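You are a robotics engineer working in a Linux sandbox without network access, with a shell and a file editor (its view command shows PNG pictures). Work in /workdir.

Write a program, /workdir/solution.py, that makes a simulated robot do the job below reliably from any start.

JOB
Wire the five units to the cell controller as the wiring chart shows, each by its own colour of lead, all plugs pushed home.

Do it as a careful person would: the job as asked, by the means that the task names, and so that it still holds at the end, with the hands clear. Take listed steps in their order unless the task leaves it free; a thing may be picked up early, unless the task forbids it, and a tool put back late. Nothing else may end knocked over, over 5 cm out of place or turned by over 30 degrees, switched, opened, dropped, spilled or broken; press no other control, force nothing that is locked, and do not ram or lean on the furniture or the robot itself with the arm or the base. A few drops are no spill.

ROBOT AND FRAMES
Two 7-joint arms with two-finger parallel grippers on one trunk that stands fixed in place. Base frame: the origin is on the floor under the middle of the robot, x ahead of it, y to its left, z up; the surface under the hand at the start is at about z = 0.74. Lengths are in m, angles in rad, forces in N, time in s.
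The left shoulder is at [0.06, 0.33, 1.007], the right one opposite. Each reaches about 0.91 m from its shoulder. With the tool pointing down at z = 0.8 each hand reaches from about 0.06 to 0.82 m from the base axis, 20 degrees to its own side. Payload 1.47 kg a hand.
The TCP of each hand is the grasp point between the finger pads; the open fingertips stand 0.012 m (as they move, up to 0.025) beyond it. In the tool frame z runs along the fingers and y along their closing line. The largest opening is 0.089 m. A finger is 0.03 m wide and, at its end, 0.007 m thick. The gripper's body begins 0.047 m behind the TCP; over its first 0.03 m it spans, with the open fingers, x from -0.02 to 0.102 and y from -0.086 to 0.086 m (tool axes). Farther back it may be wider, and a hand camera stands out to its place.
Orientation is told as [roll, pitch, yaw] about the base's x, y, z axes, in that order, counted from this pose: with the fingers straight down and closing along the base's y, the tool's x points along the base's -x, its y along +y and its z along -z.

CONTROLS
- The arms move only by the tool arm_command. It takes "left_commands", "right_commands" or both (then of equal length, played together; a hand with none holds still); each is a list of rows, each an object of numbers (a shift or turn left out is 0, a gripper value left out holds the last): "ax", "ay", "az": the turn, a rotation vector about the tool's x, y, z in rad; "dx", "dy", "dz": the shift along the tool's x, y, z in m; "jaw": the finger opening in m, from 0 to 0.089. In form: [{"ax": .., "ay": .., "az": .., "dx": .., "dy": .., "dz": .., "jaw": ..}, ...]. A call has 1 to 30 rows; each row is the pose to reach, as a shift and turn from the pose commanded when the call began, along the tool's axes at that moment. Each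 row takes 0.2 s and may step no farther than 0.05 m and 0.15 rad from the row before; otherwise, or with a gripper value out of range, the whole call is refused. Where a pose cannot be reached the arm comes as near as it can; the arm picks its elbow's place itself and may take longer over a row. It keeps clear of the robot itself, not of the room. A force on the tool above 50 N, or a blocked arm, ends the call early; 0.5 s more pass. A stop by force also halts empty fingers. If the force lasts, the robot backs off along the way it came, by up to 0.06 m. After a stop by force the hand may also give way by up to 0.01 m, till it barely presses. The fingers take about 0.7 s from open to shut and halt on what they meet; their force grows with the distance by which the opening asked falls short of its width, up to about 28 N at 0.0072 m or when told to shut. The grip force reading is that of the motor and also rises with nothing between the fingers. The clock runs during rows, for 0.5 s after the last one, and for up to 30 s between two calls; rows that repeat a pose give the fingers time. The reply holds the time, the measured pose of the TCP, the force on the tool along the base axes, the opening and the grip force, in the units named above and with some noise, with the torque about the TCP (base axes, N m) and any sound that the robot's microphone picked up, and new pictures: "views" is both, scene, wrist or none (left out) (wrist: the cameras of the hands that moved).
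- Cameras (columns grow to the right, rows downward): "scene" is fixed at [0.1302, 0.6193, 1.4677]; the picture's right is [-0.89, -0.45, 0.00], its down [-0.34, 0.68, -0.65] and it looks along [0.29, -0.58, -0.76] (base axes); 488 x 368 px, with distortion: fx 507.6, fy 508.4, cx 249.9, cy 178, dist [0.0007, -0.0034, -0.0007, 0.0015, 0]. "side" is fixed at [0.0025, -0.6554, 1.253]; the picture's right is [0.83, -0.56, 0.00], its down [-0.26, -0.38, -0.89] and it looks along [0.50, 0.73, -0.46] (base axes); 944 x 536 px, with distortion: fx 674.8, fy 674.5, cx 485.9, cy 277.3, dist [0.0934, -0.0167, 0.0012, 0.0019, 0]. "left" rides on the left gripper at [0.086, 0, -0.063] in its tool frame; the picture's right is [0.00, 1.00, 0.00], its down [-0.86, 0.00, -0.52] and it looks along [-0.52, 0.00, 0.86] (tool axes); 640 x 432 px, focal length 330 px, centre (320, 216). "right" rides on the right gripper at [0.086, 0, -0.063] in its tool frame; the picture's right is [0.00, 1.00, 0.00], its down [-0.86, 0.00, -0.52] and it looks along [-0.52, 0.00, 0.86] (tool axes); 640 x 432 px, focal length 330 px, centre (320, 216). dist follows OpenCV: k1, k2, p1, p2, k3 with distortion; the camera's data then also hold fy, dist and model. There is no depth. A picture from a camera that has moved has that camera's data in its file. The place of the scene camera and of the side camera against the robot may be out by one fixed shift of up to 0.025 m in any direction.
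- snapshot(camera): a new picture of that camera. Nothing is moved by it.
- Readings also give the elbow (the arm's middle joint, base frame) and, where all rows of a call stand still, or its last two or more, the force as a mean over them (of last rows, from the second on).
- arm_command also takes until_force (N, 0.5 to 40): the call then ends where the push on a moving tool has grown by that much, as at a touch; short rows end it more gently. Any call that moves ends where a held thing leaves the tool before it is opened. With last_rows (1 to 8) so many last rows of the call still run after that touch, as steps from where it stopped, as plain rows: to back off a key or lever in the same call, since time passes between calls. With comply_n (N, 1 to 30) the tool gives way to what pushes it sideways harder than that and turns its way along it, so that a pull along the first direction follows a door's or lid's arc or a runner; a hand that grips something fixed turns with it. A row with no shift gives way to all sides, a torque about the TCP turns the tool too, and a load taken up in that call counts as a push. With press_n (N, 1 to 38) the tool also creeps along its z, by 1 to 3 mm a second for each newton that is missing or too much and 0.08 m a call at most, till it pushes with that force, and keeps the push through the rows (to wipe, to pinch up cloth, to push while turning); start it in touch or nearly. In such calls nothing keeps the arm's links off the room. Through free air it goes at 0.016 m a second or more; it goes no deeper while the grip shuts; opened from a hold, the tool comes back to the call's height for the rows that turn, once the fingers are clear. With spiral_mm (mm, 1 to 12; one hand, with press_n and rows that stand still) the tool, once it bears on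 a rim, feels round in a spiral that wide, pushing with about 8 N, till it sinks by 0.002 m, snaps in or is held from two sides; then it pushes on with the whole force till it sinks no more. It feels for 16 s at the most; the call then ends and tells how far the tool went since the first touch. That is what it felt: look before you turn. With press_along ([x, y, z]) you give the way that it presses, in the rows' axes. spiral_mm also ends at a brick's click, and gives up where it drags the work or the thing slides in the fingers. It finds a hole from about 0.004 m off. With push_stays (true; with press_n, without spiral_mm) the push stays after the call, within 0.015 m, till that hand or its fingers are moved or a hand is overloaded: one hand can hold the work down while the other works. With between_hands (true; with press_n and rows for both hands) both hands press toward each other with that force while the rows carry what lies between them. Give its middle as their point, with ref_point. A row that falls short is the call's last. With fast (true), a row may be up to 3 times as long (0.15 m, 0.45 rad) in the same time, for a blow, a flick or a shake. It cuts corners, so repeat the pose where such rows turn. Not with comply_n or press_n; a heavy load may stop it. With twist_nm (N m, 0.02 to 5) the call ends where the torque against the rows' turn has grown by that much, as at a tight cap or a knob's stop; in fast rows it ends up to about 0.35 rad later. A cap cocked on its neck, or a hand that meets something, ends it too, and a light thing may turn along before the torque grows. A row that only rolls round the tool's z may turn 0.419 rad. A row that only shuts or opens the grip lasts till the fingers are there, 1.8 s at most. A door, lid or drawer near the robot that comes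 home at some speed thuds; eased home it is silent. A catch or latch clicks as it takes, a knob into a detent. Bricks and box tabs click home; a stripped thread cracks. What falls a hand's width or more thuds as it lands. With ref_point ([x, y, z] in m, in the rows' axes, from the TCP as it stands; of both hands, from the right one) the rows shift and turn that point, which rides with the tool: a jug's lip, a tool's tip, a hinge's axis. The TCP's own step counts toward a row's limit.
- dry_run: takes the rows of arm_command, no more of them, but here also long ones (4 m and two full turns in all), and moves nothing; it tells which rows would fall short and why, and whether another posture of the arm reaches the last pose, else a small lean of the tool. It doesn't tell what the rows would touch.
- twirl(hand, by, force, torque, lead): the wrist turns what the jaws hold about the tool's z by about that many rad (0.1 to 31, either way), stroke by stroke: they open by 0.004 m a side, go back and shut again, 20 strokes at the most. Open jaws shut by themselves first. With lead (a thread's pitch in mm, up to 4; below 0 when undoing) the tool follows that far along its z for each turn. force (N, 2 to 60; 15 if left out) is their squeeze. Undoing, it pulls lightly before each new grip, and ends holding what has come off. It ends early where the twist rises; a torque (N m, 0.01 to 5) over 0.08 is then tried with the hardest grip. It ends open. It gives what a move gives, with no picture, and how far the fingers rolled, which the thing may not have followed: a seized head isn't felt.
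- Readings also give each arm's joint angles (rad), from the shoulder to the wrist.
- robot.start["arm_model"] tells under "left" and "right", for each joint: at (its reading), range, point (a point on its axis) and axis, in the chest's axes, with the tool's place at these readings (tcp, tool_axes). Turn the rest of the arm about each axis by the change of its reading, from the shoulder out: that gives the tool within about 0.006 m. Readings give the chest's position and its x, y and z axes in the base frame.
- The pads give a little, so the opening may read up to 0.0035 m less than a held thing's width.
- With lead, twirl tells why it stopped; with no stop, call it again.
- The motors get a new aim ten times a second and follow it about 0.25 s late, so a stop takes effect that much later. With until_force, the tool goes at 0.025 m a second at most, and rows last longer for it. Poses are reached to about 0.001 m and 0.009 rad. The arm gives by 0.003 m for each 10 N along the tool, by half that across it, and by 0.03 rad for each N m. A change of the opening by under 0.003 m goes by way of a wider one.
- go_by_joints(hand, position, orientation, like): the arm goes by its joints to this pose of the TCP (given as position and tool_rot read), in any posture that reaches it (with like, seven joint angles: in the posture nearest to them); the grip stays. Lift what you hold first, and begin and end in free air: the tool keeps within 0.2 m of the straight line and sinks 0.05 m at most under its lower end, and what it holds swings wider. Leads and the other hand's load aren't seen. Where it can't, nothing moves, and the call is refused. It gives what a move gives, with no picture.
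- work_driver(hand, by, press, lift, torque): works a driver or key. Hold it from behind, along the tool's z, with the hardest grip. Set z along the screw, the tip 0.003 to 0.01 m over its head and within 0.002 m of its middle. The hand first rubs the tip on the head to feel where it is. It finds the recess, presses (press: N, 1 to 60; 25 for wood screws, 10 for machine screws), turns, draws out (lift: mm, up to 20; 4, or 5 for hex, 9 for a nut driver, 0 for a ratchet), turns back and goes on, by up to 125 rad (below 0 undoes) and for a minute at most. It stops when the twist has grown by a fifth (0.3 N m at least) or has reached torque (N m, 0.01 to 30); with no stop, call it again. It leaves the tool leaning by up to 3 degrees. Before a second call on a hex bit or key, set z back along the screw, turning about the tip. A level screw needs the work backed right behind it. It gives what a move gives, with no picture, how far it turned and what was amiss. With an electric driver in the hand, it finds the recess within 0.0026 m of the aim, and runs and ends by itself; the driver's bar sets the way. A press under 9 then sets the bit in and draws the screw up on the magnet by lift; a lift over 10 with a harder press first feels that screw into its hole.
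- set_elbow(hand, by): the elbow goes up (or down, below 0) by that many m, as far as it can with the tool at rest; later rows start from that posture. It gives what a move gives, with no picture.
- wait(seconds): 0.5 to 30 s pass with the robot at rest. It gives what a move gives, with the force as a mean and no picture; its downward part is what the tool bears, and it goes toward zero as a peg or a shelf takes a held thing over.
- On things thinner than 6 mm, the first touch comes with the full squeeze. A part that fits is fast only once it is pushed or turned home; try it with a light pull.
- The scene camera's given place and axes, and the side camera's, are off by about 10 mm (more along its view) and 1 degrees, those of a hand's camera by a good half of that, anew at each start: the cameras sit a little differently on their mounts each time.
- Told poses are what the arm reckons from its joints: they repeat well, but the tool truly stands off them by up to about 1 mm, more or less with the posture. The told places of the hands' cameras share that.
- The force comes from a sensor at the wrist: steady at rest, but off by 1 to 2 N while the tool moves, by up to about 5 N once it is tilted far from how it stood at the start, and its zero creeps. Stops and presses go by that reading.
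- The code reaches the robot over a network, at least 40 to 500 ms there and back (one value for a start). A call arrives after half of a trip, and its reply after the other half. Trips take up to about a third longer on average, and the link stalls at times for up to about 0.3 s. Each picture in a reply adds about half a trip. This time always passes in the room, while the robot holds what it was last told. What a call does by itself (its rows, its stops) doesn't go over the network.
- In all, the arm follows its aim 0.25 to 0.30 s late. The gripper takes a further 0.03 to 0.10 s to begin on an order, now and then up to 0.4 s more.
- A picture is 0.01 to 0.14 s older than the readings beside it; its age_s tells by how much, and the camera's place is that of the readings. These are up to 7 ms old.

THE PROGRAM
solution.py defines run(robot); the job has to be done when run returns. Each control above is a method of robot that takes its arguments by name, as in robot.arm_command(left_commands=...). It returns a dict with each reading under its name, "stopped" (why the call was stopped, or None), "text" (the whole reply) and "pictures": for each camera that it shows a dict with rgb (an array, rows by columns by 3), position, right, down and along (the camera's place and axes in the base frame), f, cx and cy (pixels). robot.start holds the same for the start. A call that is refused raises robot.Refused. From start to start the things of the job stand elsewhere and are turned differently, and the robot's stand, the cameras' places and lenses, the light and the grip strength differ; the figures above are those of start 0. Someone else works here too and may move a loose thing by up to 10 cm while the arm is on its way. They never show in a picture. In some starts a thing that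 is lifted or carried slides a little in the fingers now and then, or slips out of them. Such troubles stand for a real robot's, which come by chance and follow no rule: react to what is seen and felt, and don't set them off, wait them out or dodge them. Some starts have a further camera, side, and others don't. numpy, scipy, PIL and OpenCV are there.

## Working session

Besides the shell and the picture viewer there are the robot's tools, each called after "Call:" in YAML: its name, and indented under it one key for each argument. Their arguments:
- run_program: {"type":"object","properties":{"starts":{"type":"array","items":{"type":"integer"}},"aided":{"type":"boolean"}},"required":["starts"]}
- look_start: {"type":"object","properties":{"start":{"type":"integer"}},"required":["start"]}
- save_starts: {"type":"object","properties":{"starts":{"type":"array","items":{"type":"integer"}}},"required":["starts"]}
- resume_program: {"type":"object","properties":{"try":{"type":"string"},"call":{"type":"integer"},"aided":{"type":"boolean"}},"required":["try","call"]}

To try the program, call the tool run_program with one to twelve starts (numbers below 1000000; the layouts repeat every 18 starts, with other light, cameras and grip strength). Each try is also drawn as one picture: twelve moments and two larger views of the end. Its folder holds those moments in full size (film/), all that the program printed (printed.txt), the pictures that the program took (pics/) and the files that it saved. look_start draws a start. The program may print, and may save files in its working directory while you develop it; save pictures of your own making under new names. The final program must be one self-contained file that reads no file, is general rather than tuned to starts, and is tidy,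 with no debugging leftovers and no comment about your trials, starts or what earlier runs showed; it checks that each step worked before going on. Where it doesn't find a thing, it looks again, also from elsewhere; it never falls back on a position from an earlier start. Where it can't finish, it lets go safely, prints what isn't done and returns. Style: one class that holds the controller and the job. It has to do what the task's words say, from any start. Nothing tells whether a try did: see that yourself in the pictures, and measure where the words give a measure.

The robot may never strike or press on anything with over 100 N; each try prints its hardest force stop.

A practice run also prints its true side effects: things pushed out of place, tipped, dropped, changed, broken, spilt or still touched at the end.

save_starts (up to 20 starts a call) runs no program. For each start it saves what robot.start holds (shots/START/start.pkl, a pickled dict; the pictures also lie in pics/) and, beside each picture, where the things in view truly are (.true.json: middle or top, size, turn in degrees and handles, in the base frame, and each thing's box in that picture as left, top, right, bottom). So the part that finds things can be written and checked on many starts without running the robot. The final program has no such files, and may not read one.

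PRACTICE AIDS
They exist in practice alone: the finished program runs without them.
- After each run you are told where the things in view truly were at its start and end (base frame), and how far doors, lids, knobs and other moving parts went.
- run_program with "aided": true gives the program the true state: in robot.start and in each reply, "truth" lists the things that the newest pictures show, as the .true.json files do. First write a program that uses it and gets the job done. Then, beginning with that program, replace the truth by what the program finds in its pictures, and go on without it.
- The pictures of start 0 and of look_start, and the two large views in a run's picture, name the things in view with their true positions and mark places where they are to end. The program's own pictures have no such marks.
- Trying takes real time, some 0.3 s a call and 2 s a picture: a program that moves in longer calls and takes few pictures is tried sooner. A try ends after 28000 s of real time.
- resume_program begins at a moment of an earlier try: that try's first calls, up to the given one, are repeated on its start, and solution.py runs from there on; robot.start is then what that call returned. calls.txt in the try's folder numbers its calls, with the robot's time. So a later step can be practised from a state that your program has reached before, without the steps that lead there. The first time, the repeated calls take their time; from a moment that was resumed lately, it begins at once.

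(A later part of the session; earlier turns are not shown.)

```bash
cd /workdir && cat src/7_job.py src/devbase.py src/exp3.py; cat sm.sh lg.sh
```

```text
    # ------------------------------------------------------------------ the job

    def wire(self, lead, grasps):
        """Take a lead by its loose plugs and put them in, the one nearer the middle first."""
        if not self.pick_up(lead, grasps):
            return
        places = {hand: lead.sockets[hand].at[1] for hand in grasps}
        order = sorted(grasps, key=lambda hand: abs(places[hand] - self.middle))
        first, last = order[0], order[-1]
        waiting = dict(places)
        if first != last:
            waiting[last] = places[first] + HANDS[last] * max(0.24, abs(places[last] - places[first]))
        lifted = {hand: shifted(backed(self.aim[hand], 0.065), y=-0.008 * HANDS[hand] * (first != last))
                  for hand in grasps}

        def before(y):
            return np.array([self.face - 0.07, y, CARRY_Z, 0, 0, 0])

        if self.feel(lifted, 4) and self.feel({hand: before(y) for hand, y in waiting.items()}, 4):
            if self.insert(first, lead.sockets[first]) and first != last:
                self.move({first: np.r_[self.face - 0.1, places[first] + 0.16 * HANDS[first], CLEAR_Z,
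                                        0, 0, 0.3 * HANDS[first]]})
                if self.feel({last: before(places[last])}, 4):
                    self.insert(last, lead.sockets[last])
        if self.held:
            lead.setbacks += 1
            self.put_back(lead, lifted)

    def put_back(self, lead, lifted):
        """Lay down the plugs that did not go in: where they came from, or else within reach of the other end."""
        for hand in [hand for hand in self.held if not self.holds(hand)]:
            self.let_go(hand)
        goals = {hand: lifted[hand] for hand in self.held}
        for hand in goals:
            if other(hand) not in goals:
                self.park(other(hand))
            if lead.sockets[other(hand)].filled:
                spots = self.rate_spots(lead, hand, self.aim[hand][:2], self.far_end(lead, hand))
                spot = self.best_spot(hand, self.held[hand], spots)
                goals[hand] = self.bringing(hand, spot.at + 0.06 * UP, spot.angles)
        if goals:
            self.feel(goals, 4)
        for hand in goals:
            self.set_down(hand)

    def shift(self, lead, grasps, spot):
        """Move one plug of a lead to a spot, carrying it just over the other plugs."""
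        (hand, grasp), = grasps.items()
        lead.setbacks += 0.5
        if self.pick_up(lead, grasps):
            if self.feel({hand: backed(self.aim[hand], 0.022)}, 4):
                self.feel({hand: self.bringing(hand, spot.at + 0.02 * UP, spot.angles)}, 3)
            self.set_down(hand)

    def roles(self, lead):
        """The loose plugs of a lead, by the hands that are to put them in."""
        hands = [hand for hand, socket in lead.sockets.items() if not socket.filled]
        if len(hands) > len(lead.loose) == 1 and np.sin(lead.loose[0].heading) < 0:
            hands.reverse()
        return dict(zip(hands, lead.loose))

    def far_end(self, lead, role):
        """Where the cable ends that leaves the plug of a role."""
        plugs, socket = self.roles(lead), lead.sockets[other(role)]
        if socket.filled:
            return socket.at[:2] - [0.07, 0]
        if other(role) in plugs:
            return plugs[other(role)].at[:2]
        points = np.r_[lead.trace, [plugs[role].at - 0.1 * turn(*plugs[role].pose[3:])[:, 0]]]
        return points[np.linalg.norm(points - plugs[role].at, axis=1).argmax(), :2]

    def plan(self, lead):
        """The next step for a lead: to wire it if that is easy, else to move a plug so that it will be."""
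        plugs = self.roles(lead)
        grasps = {hand: best for hand, plug in plugs.items() for best in self.side_grasps(hand, lead, plug)[:1]}
        if len(grasps) + lead.anchored == 2:
            hanging = self.obstacles(lead).hanging
            troubles = [grasp.cost + 0.5 * self.tangle(hand, lead, grasp.plug.at[None, :2], hanging)[0]
                        for hand, grasp in grasps.items()]
            apart = lead.anchored or grasps["left"].pose[1] - grasps["right"].pose[1] > 0.28
            if apart and max(troubles) < 0.25 + 0.25 * lead.setbacks:
                return functools.partial(self.wire, lead, grasps)
        options = []
        for role, plug in plugs.items():
            spots = self.rate_spots(lead, role, plug.at[:2], self.far_end(lead, role))
            for hand in HANDS:
                for grasp in self.side_grasps(hand, lead, plug)[:1] + self.end_grasps(hand, lead, plug):
                    spot = self.best_spot(hand, grasp, spots)
                    idle = np.linalg.norm(spot.at - plug.at) < 0.012
                    options.append((grasp.cost + spot.cost + 0.2 * (hand != role) + idle, {hand: grasp}, spot))
        if options:
            return functools.partial(self.shift, lead, *min(options, key=lambda option: option[0])[1:])
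        return None

    def hang(self, lead):
        """The loop in which a lead will hang once it is wired, seen from above."""
        left, right = [socket.at[1] for socket in lead.sockets.values()]
        across = np.cos(np.linspace(0, np.pi, 400))
        depth = np.sqrt(lack((left - right) ** 2, (0.93 * LEAD_SPAN) ** 2)) / 2
        return np.c_[self.face - depth * (1 - np.abs(across) ** 2.5) ** 0.4, (left + right + (left - right) * across) / 2]

    def best_order(self, leads):
        """The order of wiring in which the fewest leads are lifted from under others or get hung over."""
        tangles = {(earlier.colour, later.colour, hand):
                   self.tangle(hand, later, plug.at[None, :2], self.hang(earlier))[0]
                   for earlier in self.leads for later in leads for hand, plug in self.roles(later).items()}

        def cost(order):
            total, wired = 0.0, [lead.colour for lead in self.leads if all(lead is not each for each in leads)]
            for rank, lead in enumerate(order):
                left, right = [min(0.6, max([0] + [tangles.get((colour, lead.colour, hand), 0) for colour in wired]))
                               for hand in HANDS]
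                total += left + right + 3 * left * right
                total += 0.5 * sum((lead.colour, earlier.colour) in self.crossings for earlier in order[:rank])
                urgency = (0.5 * (lead.anchored or lead is self.in_work) - 0.4 * lack(1.5, lead.setbacks)
                           + 0.3 * np.mean([plug.at[0] for plug in lead.loose] or [0]))
                total += rank * urgency
                wired.append(lead.colour)
            return total

        return min(itertools.permutations(leads), key=cost)

    def next_step(self):
        """The step for the lead that comes first in the best order, or for the next one that can be taken."""
        leads = [lead for lead in self.leads if not all(socket.filled for socket in lead.sockets.values())]
        for lead in self.best_order(leads):
            step = self.plan(lead)
            if step:
                self.in_work = lead
                return step
        return None

    def run(self):
        for hand in HANDS:
            self.unwind(hand)
        self.read_chart(self.survey())
        offsets = itertools.cycle((0.08, -0.08, 0.0))
        offset = 0.0
        for _ in range(self.ROUNDS):
            self.look(offset)
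            if all(socket.filled for socket in self.sockets):
                break
            step = self.next_step()
            if step:
                step()
            offset = 0.0 if step else next(offsets)



# ======================= DEV =======================
import pickle, time as _time
_LOG = open('log.txt', 'w')
def log(*a):
    print(*[np.round(x, 4).tolist() if isinstance(x, np.ndarray) else (round(x, 4) if isinstance(x, float) else x) for x in a], file=_LOG, flush=True)
class Spy:
    def __init__(s, robot):
        s._r = robot; s.start = robot.start; s.Refused = robot.Refused; s.truth = {}; s.n = 0; s.t = 0; s.last_truth=None
    def __getattr__(s, name):
        f = getattr(s._r, name)
        def call(**kw):
            s.n += 1
            try: r = f(**kw)
            except s.Refused as e:
                log('   #%d' % s.n, name, 'REFUSED', str(e)[:200]); raise
            if r.get('truth'): s.last_truth = r['truth']
            if name == 'snapshot': return r
            if name == 'dry_run':
                log('   #%d dry' % s.n, r['text'][:230].replace('\n', ' ')); return r
            s.t = r['t']
            hs = [h for h in HANDS if h + '_commands' in kw or kw.get('hand') == h] or list(HANDS)
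            o = {k: v for k, v in kw.items() if not k.endswith('_commands') and k not in ('like', 'position', 'orientation')}
            ex = {k: v for k, v in r.items() if not k.startswith(('left', 'right', 'chest', 'stops so')) and k not in ('t', 'text', 'stopped', 'truth', 'pictures')}
            def tip(h):
                p = np.r_[r[h + '_position'], r[h + '_tool_rot']]; p[:3] += TIP * tool_axes(p)[:, 2]
                return '%s(%.4f %.4f %.4f|%.2f %.2f %.2f)F%s w%.4f j7 %.2f' % (h[0], *p, r[h + '_force'], r[h + '_gripper_width'], r[h + '_joint angles'][6])
            log('   #%d t%.1f' % (s.n, r['t']), ' '.join(tip(h) for h in hs), o or '', (r['stopped'] or '')[:100], ex or '')
            return r
        return call
class DevBase(Wiring):
    def __init__(s, robot):
        s.shots = []; s.tag = ''
        super().__init__(Spy(robot))
    def view(s, hand):
        v = super().view(hand)
        v.truth = s.robot.last_truth; v.n = s.robot.n
        ok, png = cv2.imencode('.png', v.rgb)
        s.shots.append(dict(tag=s.tag, n=v.n, hand=hand, png=png, f=v.f, centre=v.centre, told_at=v.told_at, told_axes=v.told_axes, pose=v.pose, truth=v.truth, jaw=s.state[hand + '_gripper_width']))
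        return v
    def save(s):
        pickle.dump(dict(shots=s.shots, mount=s.mount, sockets=[(k.at, k.flat) for k in s.sockets]), open('shots.pkl', 'wb'))
MAP={'blue':(0,2),'green':(3,7),'yellow':(1,4),'white':(5,9),'red':(6,8)}
class Dev(DevBase):
    ROUNDS=16
    def fmt(s,c,at,h,t): return '%s(%.0f,%.0f,%.0f h%.0f p%.0f)'%(c[0],(s.face-at[0])*1000,(at[1]-s.middle)*1000,(at[2]-TABLE)*1000,(np.degrees(h)+180)%360-180,t)
    def tshow(s,views,c=None):
        L=[]
        for v in views:
            for t in v.truth or []:
                if 'plug' in t['name'] and c in(None,t['name'].split()[0]) and all(q['name']!=t['name'] or np.linalg.norm(np.subtract(q['centre'],t['centre']))>0.008 for q in L): L.append(t)
        if L: log('  TRUTH',' '.join(s.fmt(t['name'],t['centre'],np.radians(t['yaw']+90),t['tilt']-90) for t in sorted(L,key=lambda t:(t['name'],-t['centre'][1]))))
    if not hasattr(Wiring,'read_chart'):
      def read_chart(s,views):
        s.leads=[Record(colour=c,sockets=dict(zip(HANDS,[s.sockets[k] for k in ks])),flat=c=='blue',loose=[],setbacks=0) for c,ks in MAP.items()]
    def survey(s):
        s.tag='survey'; r=super().survey(); log('  SOCKETS',len(s.sockets),s.face,s.middle); return r
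    def look(s,*a):
        s.tag='look'; V=super().look(*a); s.tshow(V)
        log('  FOUND',' '.join(s.fmt(p.colour,p.at,p.heading,np.degrees(p.pitch))+'%.2f'%p.match for l in sorted(s.leads,key=lambda l:l.colour) for p in sorted(l.loose,key=lambda p:-p.at[1])),'filled',''.join(str(int(k.filled)) for k in s.sockets),'over',[a[0]+b[0] for a,b in sorted(s.crossings)])
        return V
    def next_step(s):
        st=super().next_step()
        if st:
            a=st.args
            log('== t%.0f'%s.robot.t,st.func.__name__,a[0].colour,' '.join('%s %s roll %.0f lean %.2f cost %.2f %s'%(h,'end' if g.jaw>0.03 else 'side',np.degrees(g.pose[3]),g.lean,g.cost,s.fmt(g.plug.colour,g.plug.at,g.plug.heading,0)) for h,g in a[1].items()),'to %s %.2f'%(s.fmt('>',a[2].at,a[2].angles[2],0),a[2].cost) if len(a)>2 else '')
        else: log('== no step')
        return st
    def second_look(s,h,g):
        s.tag='above'; p=g.pose.copy(); r=super().second_look(h,g)
        log('  SECOND',h,r and ((g.pose-p)[:3]*1000).round(1).tolist() or None); return r
    def take(s,h,g):
        r=super().take(h,g); log('  TAKE',h,r,s.state[h+'_gripper_width'],g.offset); return r
    def put_back(s,*a):
        log('  PUTBACK'); return super().put_back(*a)
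    def feel(s,g,f,**o):
        r=super().feel(g,f,**o)
        if not r and s.held and not o: log('  BLOCKED',list(g),f)
        return r
    def insert(s,h,k):
        s.sock=k; r=super().insert(h,k); log('  INSERT',h,r); return r
    def settle(s,h,goal,**o):
        r=super().settle(h,goal,**o)
        if h in s.held and s.robot.start.get('truth') is not None:
            s.tag='pre'; v=s.view(h); s.tshow([v],s.in_work.colour); log('  socket',((s.sock.at-[s.face,s.middle,TABLE])*1000).round(1))
        return r
def run(robot):
    d = Dev(robot)
    try: d.run()
    except Exception:
        import traceback; log(traceback.format_exc()); print('CRASH')
    finally: d.save()
    print('filled',''.join(str(int(k.filled)) for k in d.sockets))
#!/bin/bash
# one-line summaries of the steps of runs
for d in "$@"; do echo -n "$(basename $d): "; grep -v '^   #' $d/log.txt | awk '/^==/{printf "\n  |%s %s %s", $2,substr($3,1,1)=="w"?"WIRE":$3,$4; for(i=5;i<=NF;i++) if($i=="roll") printf " %s%s%s", substr($(i-2),1,1),substr($(i-1),1,1),$(i+1)} /TAKE.*False/{printf " TAKEFAIL-%s(%s)",$2,$4} /SECOND.*None/{printf " GONE-%s",$2} /INSERT/{printf " %s",($3=="True"?"ok":"INSFAIL-"$2)} /Traceback/{printf " CRASH"} /PUTBACK/{printf " PUTBACK"} /BLOCKED/{printf " BLOCKED"}' | tr -d '\n'; echo; done
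#!/bin/bash
# compact view of a log
sed -e "s/stopped in row \([0-9]*\) (\(.\)[a-z]* hand): the force on the tool changed by as much.*/TOUCH-\2/" -e "s/'press_along': \[[^]]*\], //" -e "s/{'until_force': \([0-9.]*\)}/u\1/" -e 's/^   //' -e 's/-0\.00\b/0/g; s/\b0\.00\b/0/g; s/\b0\.\([0-9]\)/.\1/g; s/, /,/g' "$1" | cut -c1-${2:-220}
```

Call:
run_program:
  starts: [0,4,7,10,12,14]
  aided: true

```text
start 0: the program ran to its end; ended at 711 s after 355 calls; force stops 0; side effects: none; picture: runs/014_start0/film.png
truly, at the start (base frame, m): blue lead middle [0.223, 0.045, 0.743]; blue plug middle [0.217, 0.261, 0.747], turned 1.0 degrees; blue plug middle [0.228, -0.171, 0.747], turned -179.0 degrees; yellow lead middle [0.285, -0.031, 0.743]; yellow plug middle [0.286, 0.184, 0.747], turned 0.0 degrees; yellow plug middle [0.284, -0.245, 0.747], turned -180.0 degrees; green lead middle [0.326, 0.099, 0.743]; green plug middle [0.343, 0.313, 0.747], turned -6.0 degrees; green plug middle [0.335, -0.115, 0.747], turned -170.0 degrees; red lead middle [0.367, -0.017, 0.743]; red plug middle [0.356, 0.197, 0.747], turned 3.0 degrees; red plug middle [0.377, -0.232, 0.747], turned -177.0 degrees; white lead middle [0.399, 0.079, 0.743]; white plug middle [0.379, 0.293, 0.747], turned 5.0 degrees; white plug middle [0.419, -0.134, 0.747], turned -175.0 degrees; wiring chart middle [0.715, -0.02, 0.873], turned -91.0 degrees
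truly, at the end (base frame, m): blue lead middle [0.333, 0.233, 0.762]; blue plug middle [0.441, 0.32, 0.78], turned -90.0 degrees; blue plug middle [0.441, 0.142, 0.781], turned -90.0 degrees; yellow lead middle [0.334, 0.146, 0.761]; yellow plug middle [0.439, 0.235, 0.781], turned -90.0 degrees; yellow plug middle [0.439, 0.05, 0.781], turned -90.0 degrees; green lead middle [0.339, -0.011, 0.764]; green plug middle [0.439, 0.096, 0.78], turned -90.0 degrees; green plug middle [0.44, -0.125, 0.78], turned -90.0 degrees; red lead middle [0.332, -0.113, 0.76]; red plug middle [0.439, -0.042, 0.78], turned -90.0 degrees; red plug middle [0.439, -0.2, 0.78], turned -89.0 degrees; white lead middle [0.351, -0.136, 0.767]; white plug middle [0.439, 0.004, 0.78], turned -90.0 degrees; white plug middle [0.44, -0.275, 0.781], turned -90.0 degrees
filled 1111111111

start 4: the program ran to its end; ended at 1251 s after 612 calls; force stops 0; side effects: none; picture: runs/014_start4/film.png
truly, at the start (base frame, m): blue lead middle [0.324, -0.003, 0.743]; blue plug middle [0.331, 0.214, 0.747], turned -2.0 degrees; blue plug middle [0.317, -0.219, 0.747], turned 178.0 degrees; yellow lead middle [0.364, -0.012, 0.743]; yellow plug middle [0.368, 0.203, 0.747], turned -1.0 degrees; yellow plug middle [0.36, -0.226, 0.747], turned 179.0 degrees; green lead middle [0.53, 0.087, 0.743]; green plug middle [0.522, 0.302, 0.747], turned 2.0 degrees; green plug middle [0.539, -0.127, 0.747], turned -178.0 degrees; red lead middle [0.486, -0.132, 0.743]; red plug middle [0.419, 0.072, 0.747], turned 23.0 degrees; red plug middle [0.53, -0.342, 0.747], turned -170.0 degrees; white lead middle [0.488, -0.018, 0.743]; white plug middle [0.439, 0.191, 0.747], turned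 14.0 degrees; white plug middle [0.542, -0.226, 0.747], turned -166.0 degrees; wiring chart middle [0.822, 0.072, 0.873], turned -86.0 degrees
truly, at the end (base frame, m): blue lead middle [0.433, 0.135, 0.76]; blue plug middle [0.541, 0.22, 0.78], turned -90.0 degrees; blue plug middle [0.541, 0.042, 0.78], turned -90.0 degrees; yellow lead middle [0.452, -0.012, 0.762]; yellow plug middle [0.538, 0.134, 0.78], turned -86.0 degrees; yellow plug middle [0.525, -0.057, 0.748], turned -56.0 degrees; green lead middle [0.445, -0.124, 0.759]; green plug middle [0.539, -0.005, 0.78], turned -88.0 degrees; green plug middle [0.54, -0.225, 0.78], turned -91.0 degrees; red lead middle [0.444, -0.212, 0.764]; red plug middle [0.54, -0.142, 0.78], turned -90.0 degrees; red plug middle [0.54, -0.3, 0.78], turned -89.0 degrees; white lead middle [0.453, -0.236, 0.76]; white plug middle [0.539, -0.096, 0.78], turned -89.0 degrees; white plug middle [0.54, -0.375, 0.78], turned -91.0 degrees; wiring chart middle [0.822, 0.072, 0.873], turned -86.0 degrees
filled 1111111111

start 7: the program ran to its end; ended at 652 s after 330 calls; force stops 0; side effects: none; picture: runs/014_start7/film.png
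truly, at the start (base frame, m): blue lead middle [0.209, -0.017, 0.743]; blue plug middle [0.209, 0.2, 0.747], turned 0.0 degrees; blue plug middle [0.208, -0.233, 0.747], turned 180.0 degrees; yellow lead middle [0.252, -0.038, 0.743]; yellow plug middle [0.263, 0.177, 0.747], turned -3.0 degrees; yellow plug middle [0.241, -0.252, 0.747], turned 177.0 degrees; green lead middle [0.312, 0.063, 0.743]; green plug middle [0.319, 0.277, 0.747], turned -2.0 degrees; green plug middle [0.305, -0.152, 0.747], turned 178.0 degrees; red lead middle [0.34, -0.134, 0.743]; red plug middle [0.356, 0.08, 0.747], turned -4.0 degrees; red plug middle [0.325, -0.348, 0.747], turned 176.0 degrees; white lead middle [0.4, 0.059, 0.743]; white plug middle [0.389, 0.273, 0.747], turned 3.0 degrees; white plug middle [0.411, -0.156, 0.747], turned -177.0 degrees
truly, at the end (base frame, m): blue lead middle [0.333, 0.133, 0.762]; blue plug middle [0.441, 0.22, 0.781], turned -91.0 degrees; blue plug middle [0.441, 0.042, 0.781], turned -90.0 degrees; yellow lead middle [0.334, 0.045, 0.762]; yellow plug middle [0.439, 0.135, 0.781], turned -90.0 degrees; yellow plug middle [0.44, -0.05, 0.78], turned -90.0 degrees; green lead middle [0.338, -0.113, 0.765]; green plug middle [0.439, -0.004, 0.781], turned -90.0 degrees; green plug middle [0.44, -0.225, 0.781], turned -90.0 degrees; red lead middle [0.331, -0.218, 0.762]; red plug middle [0.439, -0.142, 0.781], turned -90.0 degrees; red plug middle [0.44, -0.3, 0.781], turned -90.0 degrees; white lead middle [0.352, -0.236, 0.763]; white plug middle [0.44, -0.096, 0.78], turned -90.0 degrees; white plug middle [0.44, -0.375, 0.78], turned -90.0 degrees
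filled 1111111111

start 10: the program ran to its end; ended at 1023 s after 545 calls; force stops 0; side effects: none; picture: runs/014_start10/film.png
truly, at the start (base frame, m): blue lead middle [0.372, 0.113, 0.743]; blue plug middle [0.392, 0.328, 0.747], turned -5.0 degrees; blue plug middle [0.352, -0.103, 0.747], turned 175.0 degrees; yellow lead middle [0.41, -0.129, 0.743]; yellow plug middle [0.366, 0.082, 0.747], turned 12.0 degrees; yellow plug middle [0.453, -0.339, 0.747], turned -168.0 degrees; green lead middle [0.506, 0.116, 0.744]; green plug middle [0.495, 0.331, 0.747], turned 3.0 degrees; green plug middle [0.514, -0.098, 0.75], turned -179.0 degrees; red lead middle [0.534, 0.01, 0.743]; red plug middle [0.532, 0.225, 0.747], turned 0.0 degrees; red plug middle [0.535, -0.205, 0.747], turned 179.0 degrees; white lead middle [0.499, -0.07, 0.743]; white plug middle [0.478, 0.144, 0.747], turned 5.0 degrees; white plug middle [0.519, -0.284, 0.747], turned -175.0 degrees
truly, at the end (base frame, m): blue lead middle [0.433, 0.183, 0.763]; blue plug middle [0.541, 0.27, 0.781], turned -90.0 degrees; blue plug middle [0.541, 0.092, 0.781], turned -90.0 degrees; yellow lead middle [0.434, 0.096, 0.762]; yellow plug middle [0.539, 0.185, 0.781], turned -90.0 degrees; yellow plug middle [0.539, 0.0, 0.781], turned -90.0 degrees; green lead middle [0.44, -0.067, 0.76]; green plug middle [0.54, 0.046, 0.78], turned -90.0 degrees; green plug middle [0.539, -0.175, 0.781], turned -90.0 degrees; red lead middle [0.431, -0.167, 0.762]; red plug middle [0.539, -0.092, 0.781], turned -90.0 degrees; red plug middle [0.539, -0.25, 0.781], turned -90.0 degrees; white lead middle [0.489, -0.249, 0.744]; white plug middle [0.487, -0.035, 0.748],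 turned -6.0 degrees; white plug middle [0.486, -0.463, 0.747], turned 179.0 degrees; wiring chart middle [0.832, 0.012, 0.873], turned -91.0 degrees
filled 1111101110

start 12: the program ran to its end; ended at 862 s after 432 calls; force stops 0; side effects: none; picture: runs/014_start12/film.png
truly, at the start (base frame, m): blue lead middle [0.212, 0.087, 0.743]; blue plug middle [0.214, 0.303, 0.747], turned -1.0 degrees; blue plug middle [0.21, -0.13, 0.747], turned 179.0 degrees; yellow lead middle [0.405, 0.081, 0.743]; yellow plug middle [0.371, 0.293, 0.747], turned 13.0 degrees; yellow plug middle [0.44, -0.13, 0.747], turned -169.0 degrees; green lead middle [0.358, -0.003, 0.747]; green plug middle [0.44, 0.194, 0.747], turned -23.0 degrees; green plug middle [0.312, -0.211, 0.747], turned 177.0 degrees; red lead middle [0.351, -0.102, 0.743]; red plug middle [0.365, 0.11, 0.747], turned -9.0 degrees; red plug middle [0.345, -0.316, 0.747], turned 176.0 degrees; white lead middle [0.391, -0.012, 0.744]; white plug middle [0.409, 0.2, 0.748], turned -17.0 degrees; white plug middle [0.396, -0.226, 0.747], turned 177.0 degrees; wiring chart middle [0.694, 0.028, 0.873], turned -93.0 degrees
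truly, at the end (base frame, m): blue lead middle [0.333, 0.183, 0.762]; blue plug middle [0.441, 0.27, 0.781], turned -90.0 degrees; blue plug middle [0.441, 0.092, 0.781], turned -90.0 degrees; yellow lead middle [0.334, 0.095, 0.761]; yellow plug middle [0.44, 0.185, 0.78], turned -90.0 degrees; yellow plug middle [0.439, 0.0, 0.78], turned -89.0 degrees; green lead middle [0.349, -0.087, 0.759]; green plug middle [0.44, 0.046, 0.78], turned -90.0 degrees; green plug middle [0.44, -0.175, 0.78], turned -90.0 degrees; red lead middle [0.335, -0.192, 0.759]; red plug middle [0.439, -0.092, 0.78], turned -90.0 degrees; red plug middle [0.44, -0.25, 0.78], turned -89.0 degrees; white lead middle [0.351, -0.176, 0.767]; white plug middle [0.44, -0.046, 0.78], turned -90.0 degrees; white plug middle [0.44, -0.325, 0.78], turned -91.0 degrees
filled 1111111111

start 14: the program ran to its end; ended at 809 s after 403 calls; force stops 0; side effects: none; picture: runs/014_start14/film.png
truly, at the start (base frame, m): blue lead middle [0.244, -0.087, 0.745]; blue plug middle [0.262, 0.128, 0.748], turned -5.0 degrees; blue plug middle [0.232, -0.303, 0.747], turned 177.0 degrees; yellow lead middle [0.254, 0.046, 0.743]; yellow plug middle [0.248, 0.26, 0.747], turned 2.0 degrees; yellow plug middle [0.261, -0.168, 0.747], turned -179.0 degrees; green lead middle [0.323, 0.099, 0.743]; green plug middle [0.333, 0.311, 0.747], turned -14.0 degrees; green plug middle [0.333, -0.115, 0.747], turned 178.0 degrees; red lead middle [0.44, -0.115, 0.743]; red plug middle [0.447, 0.1, 0.747], turned -2.0 degrees; red plug middle [0.433, -0.329, 0.747], turned 178.0 degrees; white lead middle [0.385, 0.017, 0.743]; white plug middle [0.359, 0.23, 0.747], turned 3.0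 degrees; white plug middle [0.421, -0.195, 0.747], turned -170.0 degrees; wiring chart middle [0.69, 0.092, 0.873], turned -86.0 degrees
truly, at the end (base frame, m): blue lead middle [0.333, 0.184, 0.761]; blue plug middle [0.441, 0.27, 0.781], turned -90.0 degrees; blue plug middle [0.441, 0.092, 0.78], turned -90.0 degrees; yellow lead middle [0.334, 0.096, 0.763]; yellow plug middle [0.439, 0.185, 0.781], turned -91.0 degrees; yellow plug middle [0.439, 0.0, 0.781], turned -90.0 degrees; green lead middle [0.339, -0.063, 0.763]; green plug middle [0.44, 0.046, 0.78], turned -90.0 degrees; green plug middle [0.439, -0.175, 0.781], turned -90.0 degrees; red lead middle [0.339, -0.188, 0.761]; red plug middle [0.439, -0.092, 0.781], turned -91.0 degrees; red plug middle [0.44, -0.25, 0.781], turned -90.0 degrees; white lead middle [0.35, -0.187, 0.768]; white plug middle [0.439, -0.046, 0.781], turned -90.0 degrees; white plug middle [0.44, -0.325, 0.781], turned -90.0 degrees
filled 1111111111
```

```bash
cd /workdir && ./sm.sh runs/014_*
```

```text
014_start0:   |t53 WIRE red ls0 rs0 ok ok  |t148 shift white re0  |t190 WIRE white ls0 rs0 ok ok  |t279 shift green ls0  |t329 WIRE green ls0 rs0 ok ok  |t428 shift yellow ls0  |t486 WIRE yellow ls0 rs0 ok ok  |t574 shift blue rs0 BLOCKED BLOCKED  |t619 WIRE blue ls5 rs-5 ok ok
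014_start10:   |t49 shift green re0  |t90 WIRE green ls0 rs0 ok ok  |t174 shift red le-0  |t224 shift red ls0  |t270 shift red re0  |t319 shift red rs0  |t358 shift red rs0  |t400 shift red rs0  |t445 shift yellow rs0  |t490 WIRE yellow ls0 rs0 ok ok  |t581 shift white re0  |t628 WIRE white ls0 rs0 BLOCKED PUTBACK  |t703 WIRE white ls0 rs0 BLOCKED PUTBACK  |t773 WIRE white ls0 rs0 BLOCKED PUTBACK  |t844 WIRE blue ls0 rs0 ok ok  |t927 WIRE red ls0 rs0 ok ok
014_start12:   |t52 shift green rs0  |t106 shift green rs0  |t155 WIRE green ls0 rs0 ok ok  |t257 shift white re-0  |t307 shift red ls0  |t355 WIRE red ls0 rs0 ok ok  |t441 shift white ls0  |t485 WIRE white ls0 rs0 ok ok  |t580 shift yellow ls0  |t633 WIRE yellow ls0 rs0 ok ok  |t727 shift blue rs0 BLOCKED  |t774 WIRE blue ls9 rs0 ok ok
014_start14:   |t53 shift red le-0  |t101 shift red re0  |t154 WIRE red ls-5 rs5 ok ok  |t254 shift white ls0  |t309 shift white ls0  |t357 WIRE white ls0 rs0 ok ok  |t462 WIRE green ls0 rs0 ok ok  |t562 shift blue ls0  |t620 WIRE blue ls0 rs0 ok ok  |t718 WIRE yellow ls5 rs0 ok ok
014_start4:   |t49 shift white ls0  |t101 WIRE white ls0 rs0 ok ok  |t201 shift green ls0  |t247 shift green re0  |t286 WIRE green ls0 rs0 ok ok  |t383 shift red ls0  |t426 shift red ls0  |t475 WIRE red ls0 rs0 BLOCKED PUTBACK  |t577 WIRE blue ls0 rs0 ok ok  |t668 shift yellow rs0  |t715 WIRE yellow ls0 rs0 ok ok  |t809 WIRE red ls0 rs0 BLOCKED PUTBACK  |t910 WIRE red ls0 rs0 BLOCKED PUTBACK  |t1009 WIRE red ls0 rs0 BLOCKED PUTBACK  |t1080 WIRE red ls0 rs0 BLOCKED PUTBACK  |t1153 WIRE red ls0 rs0 ok ok
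014_start7:   |t53 shift white re0  |t99 WIRE white ls0 rs5 ok ok  |t200 shift red le0  |t243 WIRE red ls0 rs0 ok ok  |t333 WIRE green ls0 rs0 ok ok  |t422 WIRE yellow ls0 rs-5 ok ok  |t514 shift blue ls5  |t561 WIRE blue ls0 rs0 ok ok
```

```bash
cd /workdir && grep -v '^   #' runs/014_start10/log.txt | grep -v 'socket\|SECOND\|TAKE.*True' | cut -c1-330
```

```text
  SOCKETS 10 0.5548 -0.0271
  TRUTH b(163,355,7 h85 p0) b(203,-76,7 h-95 p0) g(60,358,7 h93 p0) g(41,-71,10 h-89 p2) r(23,252,7 h90 p0) r(20,-178,7 h-91 p0) w(77,171,7 h95 p0) w(36,-257,7 h-85 p0) y(189,109,7 h102 p0) y(102,-312,7 h-78 p0)
  FOUND b(163,354,7 h85 p0)0.90 b(203,-74,7 h-95 p0)0.88 g(59,357,7 h92 p0)0.88 g(41,-72,7 h-88 p0)0.89 r(22,252,7 h89 p0)0.91 r(20,-178,7 h-90 p0)0.90 w(76,171,7 h95 p0)0.89 w(36,-257,7 h-84 p0)0.90 y(189,108,7 h102 p0)0.92 y(103,-311,7 h-78 p0)0.91 filled 0000000000 over ['bw', 'gr', 'gw', 'yb']
== t49 shift green right end roll 0 lean -0.35 cost 0.08 g(41,-72,7 h-88 p0) to >(70,-70,7 h-1 p0) 0.05
  TRUTH b(163,355,7 h85 p0) b(203,-76,7 h-95 p0) g(59,359,7 h94 p0) g(69,-70,8 h-95 p0) r(23,252,7 h90 p0) r(20,-178,7 h-91 p0) w(77,171,7 h95 p0) w(36,-257,7 h-85 p0) y(189,109,7 h102 p0) y(102,-312,7 h-78 p0)
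  FOUND b(163,354,7 h85 p0)0.90 b(203,-74,7 h-95 p0)0.88 g(59,358,7 h93 p0)0.88 g(69,-69,7 h-95 p0)0.87 r(22,252,7 h90 p0)0.91 r(20,-178,7 h-90 p0)0.90 w(76,171,7 h95 p0)0.90 w(36,-257,7 h-84 p0)0.92 y(189,108,7 h101 p0)0.92 y(102,-311,7 h-78 p0)0.91 filled 0000000000 over ['yb']
== t90 wire green left side roll 0 lean 0.00 cost 0.00 g(59,358,7 h93 p0) right side roll 0 lean 0.00 cost 0.00 g(69,-69,7 h-95 p0) 
  TRUTH g(36,74,39 h0 p3) g(65,-166,87 h0 p-1)
  INSERT left True
  TRUTH g(15,73,40 h0 p0) g(39,-148,39 h0 p-1)
  INSERT right True
  TRUTH b(163,355,7 h85 p0) b(203,-76,7 h-95 p0) g(15,73,40 h0 p0) g(16,-148,41 h0 p-2) r(23,252,7 h90 p0) r(20,-178,7 h-91 p0) w(77,169,7 h90 p0) w(36,-257,7 h-85 p0) y(189,109,7 h102 p0) y(102,-312,7 h-78 p0)
  FOUND b(163,354,7 h85 p0)0.90 b(203,-74,7 h-95 p0)0.88 r(22,252,7 h89 p0)0.91 r(20,-178,7 h-91 p0)0.91 w(77,169,7 h89 p0)0.90 w(36,-257,7 h-84 p0)0.91 y(189,108,7 h101 p0)0.92 y(103,-311,7 h-78 p0)0.91 filled 0001000100 over ['yb']
== t174 shift red left end roll -0 lean -0.35 cost 0.08 r(22,252,7 h89 p0) to >(190,420,7 h18 p0) 0.87
  TRUTH b(163,356,7 h85 p0) b(203,-76,7 h-95 p0) g(15,73,40 h0 p0) g(16,-148,41 h0 p-2) r(189,419,10 h108 p-9) r(30,25,7 h-78 p0) w(77,169,7 h90 p0) w(36,-257,7 h-85 p0) y(189,109,7 h102 p0) y(102,-312,7 h-78 p0)
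  FOUND b(163,354,7 h85 p0)0.86 b(203,-74,7 h-95 p0)0.88 r(188,419,9 h106 p10)0.93 r(30,26,7 h-77 p0)0.89 w(77,169,7 h89 p0)0.88 w(36,-257,7 h-84 p0)0.91 y(189,108,7 h102 p0)0.92 y(102,-311,7 h-78 p0)0.91 filled 0001000100 over ['rb', 'yb']
== t224 shift red left side roll 0 lean 0.00 cost 0.03 r(188,419,9 h106 p0) to >(215,510,7 h111 p0) 0.25
  TRUTH b(163,355,7 h85 p0) b(203,-76,7 h-95 p0) g(15,73,40 h0 p0) g(16,-148,41 h0 p-2) r(215,510,8 h113 p0) r(38,119,7 h-71 p0) w(77,169,7 h90 p0) w(36,-257,7 h-85 p0) y(189,109,7 h102 p0) y(102,-312,7 h-78 p0)
  FOUND b(163,354,7 h84 p0)0.91 b(203,-74,7 h-95 p0)0.88 r(38,119,7 h-70 p0)0.88 w(77,169,7 h89 p0)0.89 w(36,-257,7 h-84 p0)0.92 y(189,108,7 h101 p0)0.92 y(103,-311,7 h-78 p0)0.91 filled 0001000100 over ['yb']
== t270 shift red right end roll 0 lean -0.35 cost 0.99 r(38,119,7 h-70 p0) to >(240,110,7 h-4 p0) 0.33
  TRUTH b(163,355,7 h85 p0) b(203,-76,7 h-95 p0) g(15,73,40 h0 p0) g(16,-148,41 h0 p-2) r(220,527,7 h112 p0) r(241,109,7 h-98 p0) w(80,169,7 h92 p0) w(36,-257,7 h-85 p0) y(189,109,7 h102 p0) y(102,-312,7 h-78 p0)
  FOUND b(163,354,7 h85 p0)0.90 b(203,-74,7 h-95 p0)0.88 r(240,110,7 h-98 p0)0.89 w(80,169,7 h92 p0)0.90 w(36,-257,7 h-84 p0)0.91 y(189,109,7 h101 p0)0.92 y(103,-311,7 h-78 p0)0.91 filled 0001000100 over ['yb']
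== t319 shift red right side roll 0 lean 0.00 cost 0.00 r(240,110,7 h-98 p0) to >(240,110,7 h-93 p0) 0.00
  TRUTH b(163,355,7 h85 p0) b(203,-76,7 h-95 p0) g(15,73,40 h0 p0) g(16,-148,41 h0 p-2) r(220,529,7 h110 p0) r(241,108,7 h-97 p0) w(80,169,7 h92 p0) w(36,-257,7 h-85 p0) y(189,109,7 h102 p0) y(102,-312,7 h-78 p0)
  FOUND b(163,354,7 h85 p0)0.90 b(203,-74,7 h-95 p0)0.88 r(241,109,7 h-97 p0)0.89 w(79,169,7 h92 p0)0.89 w(36,-257,7 h-84 p0)0.92 y(189,108,7 h101 p0)0.92 y(102,-311,7 h-78 p0)0.91 filled 0001000100 over ['yb']
== t358 shift red right side roll 0 lean 0.00 cost 0.00 r(241,109,7 h-97 p0) to >(240,110,7 h-93 p0) 0.01
  TRUTH b(163,355,7 h85 p0) b(203,-76,7 h-95 p0) g(15,73,40 h0 p0) g(16,-148,41 h0 p-2) r(219,531,7 h106 p0) r(240,108,7 h-96 p0) w(80,169,7 h92 p0) w(36,-257,7 h-85 p0) y(189,109,7 h102 p0) y(102,-312,7 h-78 p0)
  FOUND b(163,354,7 h85 p0)0.90 b(203,-74,7 h-95 p0)0.87 r(239,109,7 h-96 p0)0.89 w(80,169,7 h92 p0)0.90 w(36,-257,7 h-85 p0)0.89 y(189,108,7 h102 p0)0.92 y(102,-311,7 h-78 p0)0.91 filled 0001000100 over ['bw', 'yb']
== t400 shift red right side roll 0 lean 0.00 cost 0.00 r(239,109,7 h-96 p0) to >(240,110,7 h-93 p0) 0.01
  TRUTH b(163,355,7 h85 p0) b(203,-76,7 h-95 p0) g(15,73,40 h0 p0) g(16,-148,41 h0 p-2) r(219,533,7 h103 p0) r(241,109,7 h-96 p0) w(80,169,7 h92 p0) w(36,-257,7 h-85 p0) y(189,109,7 h102 p0) y(102,-312,7 h-78 p0)
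  FOUND b(163,354,7 h85 p0)0.90 b(203,-74,7 h-95 p0)0.88 r(240,109,7 h-96 p0)0.89 w(80,169,7 h92 p0)0.90 w(36,-257,7 h-85 p0)0.90 y(189,108,7 h101 p0)0.92 y(103,-311,7 h-78 p0)0.91 filled 0001000100 over ['bw', 'yb']
== t445 shift yellow right side roll 0 lean 0.00 cost 0.00 y(103,-311,7 h-78 p0) to >(185,-310,7 h-89 p0) 0.20
  TRUTH b(163,355,7 h85 p0) b(203,-76,7 h-95 p0) g(15,73,40 h0 p0) g(16,-148,41 h0 p-2) r(219,533,7 h103 p0) r(241,109,7 h-96 p0) w(80,169,7 h92 p0) w(36,-257,7 h-85 p0) y(189,109,7 h102 p0) y(185,-315,7 h-99 p0)
  FOUND b(163,354,7 h85 p0)0.90 b(203,-74,7 h-95 p0)0.88 r(241,109,7 h-96 p0)0.89 w(80,169,7 h92 p0)0.91 w(36,-257,7 h-84 p0)0.91 y(189,109,7 h102 p0)0.92 y(186,-314,7 h-99 p0)0.92 filled 0001000100 over ['yb']
== t490 wire yellow left side roll 0 lean 0.00 cost 0.00 y(189,109,7 h102 p0) right side roll 0 lean 0.00 cost 0.00 y(186,-314,7 h-99 p0) 
  TRUTH y(66,268,88 h0 p0) y(39,27,39 h0 p0)
  INSERT right True
  TRUTH y(39,212,39 h0 p0) y(16,27,41 h0 p-2)
  INSERT left True
  TRUTH b(163,355,7 h85 p0) b(204,-75,7 h-90 p0) g(15,73,40 h0 p0) g(16,-148,41 h0 p-2) r(219,533,7 h103 p0) r(241,109,7 h-96 p0) w(80,169,7 h92 p0) w(36,-257,7 h-85 p0) y(16,212,41 h0 p-2) y(16,27,41 h0 p-2)
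  FOUND b(163,354,7 h85 p0)0.90 b(204,-73,7 h-90 p0)0.88 r(241,109,7 h-96 p0)0.89 w(80,169,7 h92 p0)0.90 w(36,-257,7 h-84 p0)0.92 filled 0101100100 over []
== t581 shift white right end roll 0 lean -0.35 cost 0.08 w(36,-257,7 h-84 p0) to >(65,-460,7 h1 p0) 0.30
  TRUTH b(163,355,7 h85 p0) b(204,-75,7 h-90 p0) g(15,73,40 h0 p0) g(16,-148,41 h0 p-2) r(219,533,7 h103 p0) r(241,109,7 h-96 p0) w(70,-30,7 h92 p0) w(65,-460,7 h-90 p0) y(16,212,41 h0 p-2) y(16,27,41 h0 p-2)
  FOUND b(163,354,7 h85 p0)0.90 b(204,-73,7 h-90 p0)0.87 r(218,532,7 h102 p0)0.92 r(241,109,7 h-96 p0)0.89 w(70,-30,7 h91 p0)0.87 w(65,-461,7 h-89 p0)0.92 filled 0101100100 over []
== t628 wire white left side roll 0 lean 0.00 cost 0.00 w(70,-30,7 h91 p0) right side roll 0 lean 0.00 cost 0.00 w(65,-461,7 h-89 p0) 
  BLOCKED ['left', 'right'] 4
  PUTBACK
  TRUTH b(163,355,7 h85 p0) b(204,-75,7 h-90 p0) g(15,73,40 h0 p0) g(16,-148,41 h0 p-2) r(219,533,7 h103 p0) r(241,109,7 h-96 p0) w(68,-24,8 h89 p0) w(66,-452,7 h-90 p0) y(16,212,41 h0 p-2) y(16,27,41 h0 p-2)
  FOUND b(163,354,7 h85 p0)0.90 b(204,-73,7 h-90 p0)0.88 r(240,110,7 h-96 p0)0.89 w(68,-23,7 h88 p0)0.87 w(66,-453,7 h-90 p0)0.91 filled 0101100100 over []
== t703 wire white left side roll 0 lean 0.00 cost 0.00 w(68,-23,7 h88 p0) right side roll 0 lean 0.00 cost 0.00 w(66,-453,7 h-90 p0) 
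  BLOCKED ['left', 'right'] 4
  PUTBACK
  TRUTH b(163,355,7 h85 p0) b(204,-75,7 h-90 p0) g(15,73,40 h0 p0) g(16,-148,41 h0 p-2) r(219,533,7 h103 p0) r(241,109,7 h-96 p0) w(68,-15,8 h87 p-1) w(68,-443,7 h-91 p0) y(16,212,41 h0 p-2) y(16,27,41 h0 p-2)
  FOUND b(163,354,7 h85 p0)0.90 b(204,-73,7 h-90 p0)0.88 r(241,110,7 h-96 p0)0.89 w(68,-15,7 h86 p0)0.88 w(68,-444,7 h-91 p0)0.92 filled 0101100100 over []
== t773 wire white left side roll 0 lean 0.00 cost 0.00 w(68,-15,7 h86 p0) right side roll 0 lean 0.00 cost 0.00 w(68,-444,7 h-91 p0) 
  BLOCKED ['left', 'right'] 4
  PUTBACK
  TRUTH b(163,355,7 h85 p0) b(204,-75,7 h-90 p0) g(15,73,40 h0 p0) g(16,-148,41 h0 p-1) r(219,533,7 h103 p0) r(241,109,7 h-96 p0) w(68,-8,8 h84 p-1) w(69,-436,7 h-91 p0) y(16,212,41 h0 p-2) y(16,27,41 h0 p-2)
  FOUND b(163,354,7 h85 p0)0.90 b(204,-73,7 h-90 p0)0.88 r(218,532,7 h102 p0)0.92 r(241,110,7 h-96 p0)0.89 w(68,-7,7 h84 p0)0.88 w(69,-437,7 h-91 p0)0.91 filled 0101100100 over []
== t844 wire blue left side roll 0 lean 0.00 cost 0.00 b(163,354,7 h85 p0) right side roll 0 lean 0.00 cost 0.00 b(204,-73,7 h-90 p0) 
  TRUTH b(64,359,87 h1 p0) b(38,119,39 h0 p0)
  INSERT right True
  TRUTH b(36,297,39 h0 p0) b(14,119,41 h0 p-2)
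  INSERT left True
  TRUTH b(14,297,41 h0 p-2) b(14,119,41 h0 p-1) g(15,73,40 h0 p0) g(16,-148,41 h0 p-1) r(219,533,7 h103 p0) r(241,109,7 h-96 p0) w(68,-8,8 h84 p-1) w(69,-436,7 h-91 p0) y(16,212,41 h0 p-2) y(16,27,41 h0 p-2)
  FOUND r(218,532,7 h102 p0)0.92 r(241,109,7 h-96 p0)0.89 w(68,-8,7 h84 p0)0.88 w(69,-437,7 h-91 p0)0.91 filled 1111100100 over []
== t927 wire red left side roll 0 lean 0.00 cost 0.00 r(218,532,7 h102 p0) right side roll 0 lean 0.00 cost 0.00 r(241,109,7 h-96 p0) 
  TRUTH r(39,-65,40 h0 p0) r(66,-305,86 h0 p0)
  INSERT left True
  TRUTH r(16,-65,41 h0 p-2) r(40,-222,39 h0 p0)
  INSERT right True
```

```bash
cd /workdir && grep -v '^   #' runs/014_start4/log.txt | grep -v 'socket\|SECOND\|TAKE.*True\|FOUND' | cut -c1-300
```

```text
  SOCKETS 10 0.5551 -0.0769
  TRUTH b(224,291,7 h88 p0) b(238,-142,7 h-92 p0) g(33,379,7 h92 p0) g(16,-50,7 h-88 p0) r(136,149,7 h113 p0) r(25,-265,7 h-80 p0) w(116,268,7 h104 p0) w(13,-149,7 h-76 p0) y(187,280,7 h89 p0) y(195,-149,7 h-91 p0)
== t49 shift white left side roll 0 lean 0.00 cost 0.00 w(116,268,7 h104 p0) to >(170,490,7 h104 p0) 0.22
  TRUTH b(224,291,7 h88 p0) b(238,-142,7 h-92 p0) g(33,379,7 h92 p0) g(16,-50,7 h-88 p0) r(136,149,7 h113 p0) r(25,-265,7 h-80 p0) w(170,490,7 h104 p0) w(70,73,7 h-76 p0) y(187,280,7 h89 p0) y(195,-149,7 h-91 p0)
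== t101 wire white left side roll 0 lean 0.00 cost 0.00 w(170,490,7 h103 p0) right side roll 0 lean 0.00 cost 0.00 w(69,73,7 h-76 p0) 
  TRUTH w(40,-18,40 h0 p0) w(66,-297,88 h0 p0)
  INSERT left True
  TRUTH w(16,-19,41 h0 p-2) w(38,-296,41 h0 p0)
  INSERT right True
  TRUTH b(224,291,7 h88 p0) b(238,-142,7 h-92 p0) g(33,379,7 h92 p0) g(16,-50,7 h-88 p0) r(136,149,7 h113 p0) r(25,-265,7 h-80 p0) w(16,-19,41 h0 p-2) w(15,-298,41 h0 p-1) y(187,280,7 h89 p0) y(195,-149,7 h-91 p0)
== t201 shift green left side roll 0 lean 0.00 cost 0.00 g(33,378,7 h91 p0) to >(65,480,7 h96 p0) 0.61
  TRUTH b(224,291,7 h88 p0) b(238,-142,7 h-92 p0) g(65,481,7 h96 p0) g(22,54,7 h-84 p0) r(136,149,7 h113 p0) r(25,-265,7 h-80 p0) w(16,-19,41 h0 p-2) w(15,-298,41 h0 p-1) y(187,280,7 h89 p0) y(195,-149,7 h-91 p0)
== t247 shift green right end roll 0 lean -0.35 cost 0.08 g(22,54,7 h-83 p0) to >(65,60,7 h-0 p0) 0.06
  TRUTH b(224,291,7 h88 p0) b(238,-142,7 h-92 p0) g(65,488,7 h97 p0) g(66,60,7 h-91 p0) r(136,149,7 h113 p0) r(25,-265,7 h-80 p0) w(16,-19,41 h0 p-2) w(15,-298,41 h0 p-1) y(187,280,7 h89 p0) y(195,-149,7 h-91 p0)
== t286 wire green left side roll 0 lean 0.00 cost 0.00 g(65,488,7 h95 p0) right side roll 0 lean 0.00 cost 0.05 g(65,61,7 h-91 p0) 
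  TRUTH g(39,74,40 h0 p0) g(64,-165,87 h0 p0)
  INSERT left True
  TRUTH g(16,73,41 h0 p-2) g(35,-147,40 h0 p0)
  INSERT right True
  TRUTH b(224,291,7 h88 p0) b(238,-142,7 h-92 p0) g(16,73,41 h0 p-2) g(15,-148,41 h0 p-2) r(190,128,7 h109 p0) r(25,-265,7 h-80 p0) w(16,-19,41 h0 p-2) w(15,-298,40 h0 p-1) y(187,280,7 h87 p0) y(195,-149,7 h-91 p0)
== t383 shift red left side roll 0 lean 0.00 cost 0.00 r(191,129,7 h111 p0) to >(205,200,7 h111 p0) 0.25
  TRUTH b(224,291,7 h88 p0) b(238,-142,7 h-92 p0) g(16,73,41 h0 p-2) g(15,-148,41 h0 p-2) r(205,201,7 h111 p0) r(50,-199,7 h-68 p0) w(16,-19,41 h0 p-2) w(15,-298,40 h0 p-1) y(187,280,7 h86 p0) y(195,-149,7 h-91 p0)
== t426 shift red left side roll 0 lean 0.00 cost 0.00 r(205,201,7 h112 p0) to >(240,410,7 h107 p0) 0.30
  TRUTH b(224,291,7 h87 p0) b(238,-142,7 h-92 p0) g(16,73,41 h0 p-2) g(15,-148,41 h0 p-2) r(239,411,7 h107 p0) r(120,-2,7 h-73 p0) w(16,-19,41 h0 p-2) w(15,-298,40 h0 p-1) y(187,280,7 h86 p0) y(195,-149,7 h-91 p0)
== t475 wire red left side roll 0 lean 0.00 cost 0.00 r(238,411,7 h107 p0) right side roll 0 lean 0.00 cost 0.00 r(120,-1,7 h-72 p0) 
  BLOCKED ['left', 'right'] 4
  PUTBACK
  TRUTH b(224,291,7 h87 p0) b(238,-142,7 h-92 p0) g(16,73,40 h0 p-1) g(15,-148,40 h0 p0) r(242,412,7 h105 p0) r(118,4,8 h-68 p0) w(16,-19,41 h0 p-2) w(15,-298,40 h0 p-1) y(187,280,7 h86 p0) y(195,-150,7 h-91 p0)
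== t577 wire blue left side roll 0 lean 0.00 cost 0.00 b(223,289,7 h86 p0) right side roll 0 lean 0.00 cost 0.00 b(238,-140,7 h-92 p0) 
  TRUTH b(65,360,86 h1 p0) b(34,120,40 h0 p0)
  INSERT right True
  TRUTH b(36,297,39 h0 p0) b(14,119,41 h0 p-1)
  INSERT left True
  TRUTH b(14,297,41 h0 p-2) b(14,119,40 h0 p-1) g(16,73,40 h0 p-1) g(15,-148,40 h0 p0) r(242,412,7 h105 p0) r(118,4,7 h-65 p0) w(16,-19,41 h0 p-2) w(15,-298,40 h0 p-1) y(187,280,7 h86 p0) y(195,-150,7 h-91 p0)
== t668 shift yellow right side roll 0 lean 0.00 cost 0.00 y(195,-149,7 h-91 p0) to >(195,-290,7 h-91 p0) 0.12
  TRUTH b(14,297,41 h0 p-1) b(14,119,40 h0 p-1) g(16,73,40 h0 p-1) g(15,-148,40 h0 p0) r(240,404,7 h97 p0) r(122,2,8 h-47 p-1) w(16,-19,41 h0 p-2) w(15,-298,40 h0 p-1) y(181,139,7 h91 p0) y(196,-291,7 h-91 p0)
== t715 wire yellow left side roll 0 lean 0.00 cost 0.00 y(181,139,7 h91 p0) right side roll 0 lean 0.00 cost 0.00 y(196,-291,7 h-91 p0) 
  TRUTH y(66,267,88 h0 p0) y(38,28,40 h0 p0)
  INSERT right True
  TRUTH y(39,213,40 h0 p0) y(15,27,41 h0 p-2)
  INSERT left True
  TRUTH b(14,297,40 h0 p-1) b(14,119,40 h0 p-1) g(16,73,40 h0 p-1) g(15,-148,40 h0 p0) r(239,399,7 h89 p0) r(124,-8,7 h-64 p0) w(16,-19,41 h0 p-2) w(15,-298,40 h0 p-1) y(16,212,41 h0 p-2) y(15,27,41 h0 p-2)
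== t809 wire red left side roll 0 lean 0.00 cost 0.00 r(239,399,7 h89 p0) right side roll 0 lean 0.00 cost 0.00 r(124,-7,7 h-64 p0) 
  BLOCKED ['left', 'right'] 4
  PUTBACK
  TRUTH b(14,297,40 h0 p-1) b(14,119,40 h0 p0) g(16,73,40 h1 p0) g(15,-147,40 h-1 p0) r(239,377,11 h78 p-13) r(123,-0,7 h-64 p0) w(16,-19,40 h1 p-1) w(15,-298,40 h0 p-1) y(16,212,40 h2 p0) y(16,27,40 h0 p-1)
== t910 wire red left side roll 0 lean 0.00 cost 0.12 r(238,376,11 h78 p0) right side roll 0 lean 0.00 cost 0.60 r(123,0,7 h-64 p0) 
  BLOCKED ['left', 'right'] 4
  PUTBACK
  TRUTH b(14,297,40 h0 p0) b(14,119,40 h0 p0) g(16,73,40 h1 p0) g(15,-147,40 h-2 p1) r(237,385,12 h72 p-17) r(125,14,7 h-60 p0) w(16,-19,40 h1 p-1) w(15,-298,40 h0 p-1) y(16,212,40 h1 p1) y(16,27,40 h0 p0)
== t1009 wire red left side roll 0 lean 0.00 cost 0.16 r(237,385,11 h72 p0) right side roll 0 lean 0.00 cost 0.60 r(125,15,7 h-60 p0) 
  BLOCKED ['left', 'right'] 4
  PUTBACK
  TRUTH b(14,297,40 h0 p0) b(14,119,40 h0 p0) g(16,73,40 h1 p0) g(15,-147,40 h-2 p1) r(231,396,11 h75 p-16) r(129,12,8 h-64 p0) w(16,-19,40 h1 p-1) w(15,-298,40 h-1 p0) y(16,211,40 h2 p0) y(18,28,38 h-2 p4)
== t1080 wire red left side roll 0 lean 0.00 cost 0.16 r(230,396,11 h75 p0) right side roll 0 lean 0.00 cost 0.60 r(128,14,7 h-66 p0) 
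  BLOCKED ['left', 'right'] 4
  PUTBACK
  TRUTH b(14,297,40 h0 p0) b(14,119,40 h0 p0) g(16,73,40 h1 p0) g(15,-147,40 h-1 p1) r(225,405,11 h78 p-16) r(135,13,7 h-72 p0) w(16,-19,40 h1 p-1) w(15,-298,40 h-1 p0) y(16,211,40 h2 p0) y(20,28,36 h-4 p9)
== t1153 wire red left side roll 0 lean 0.00 cost 0.14 r(224,405,11 h79 p0) right side roll 0 lean 0.00 cost 0.60 r(135,14,7 h-72 p0) 
  TRUTH r(39,-64,39 h0 p1) r(62,-304,89 h0 p2)
  INSERT left True
  TRUTH r(15,-65,40 h0 p-1) r(35,-222,41 h0 p2)
  INSERT right True
```

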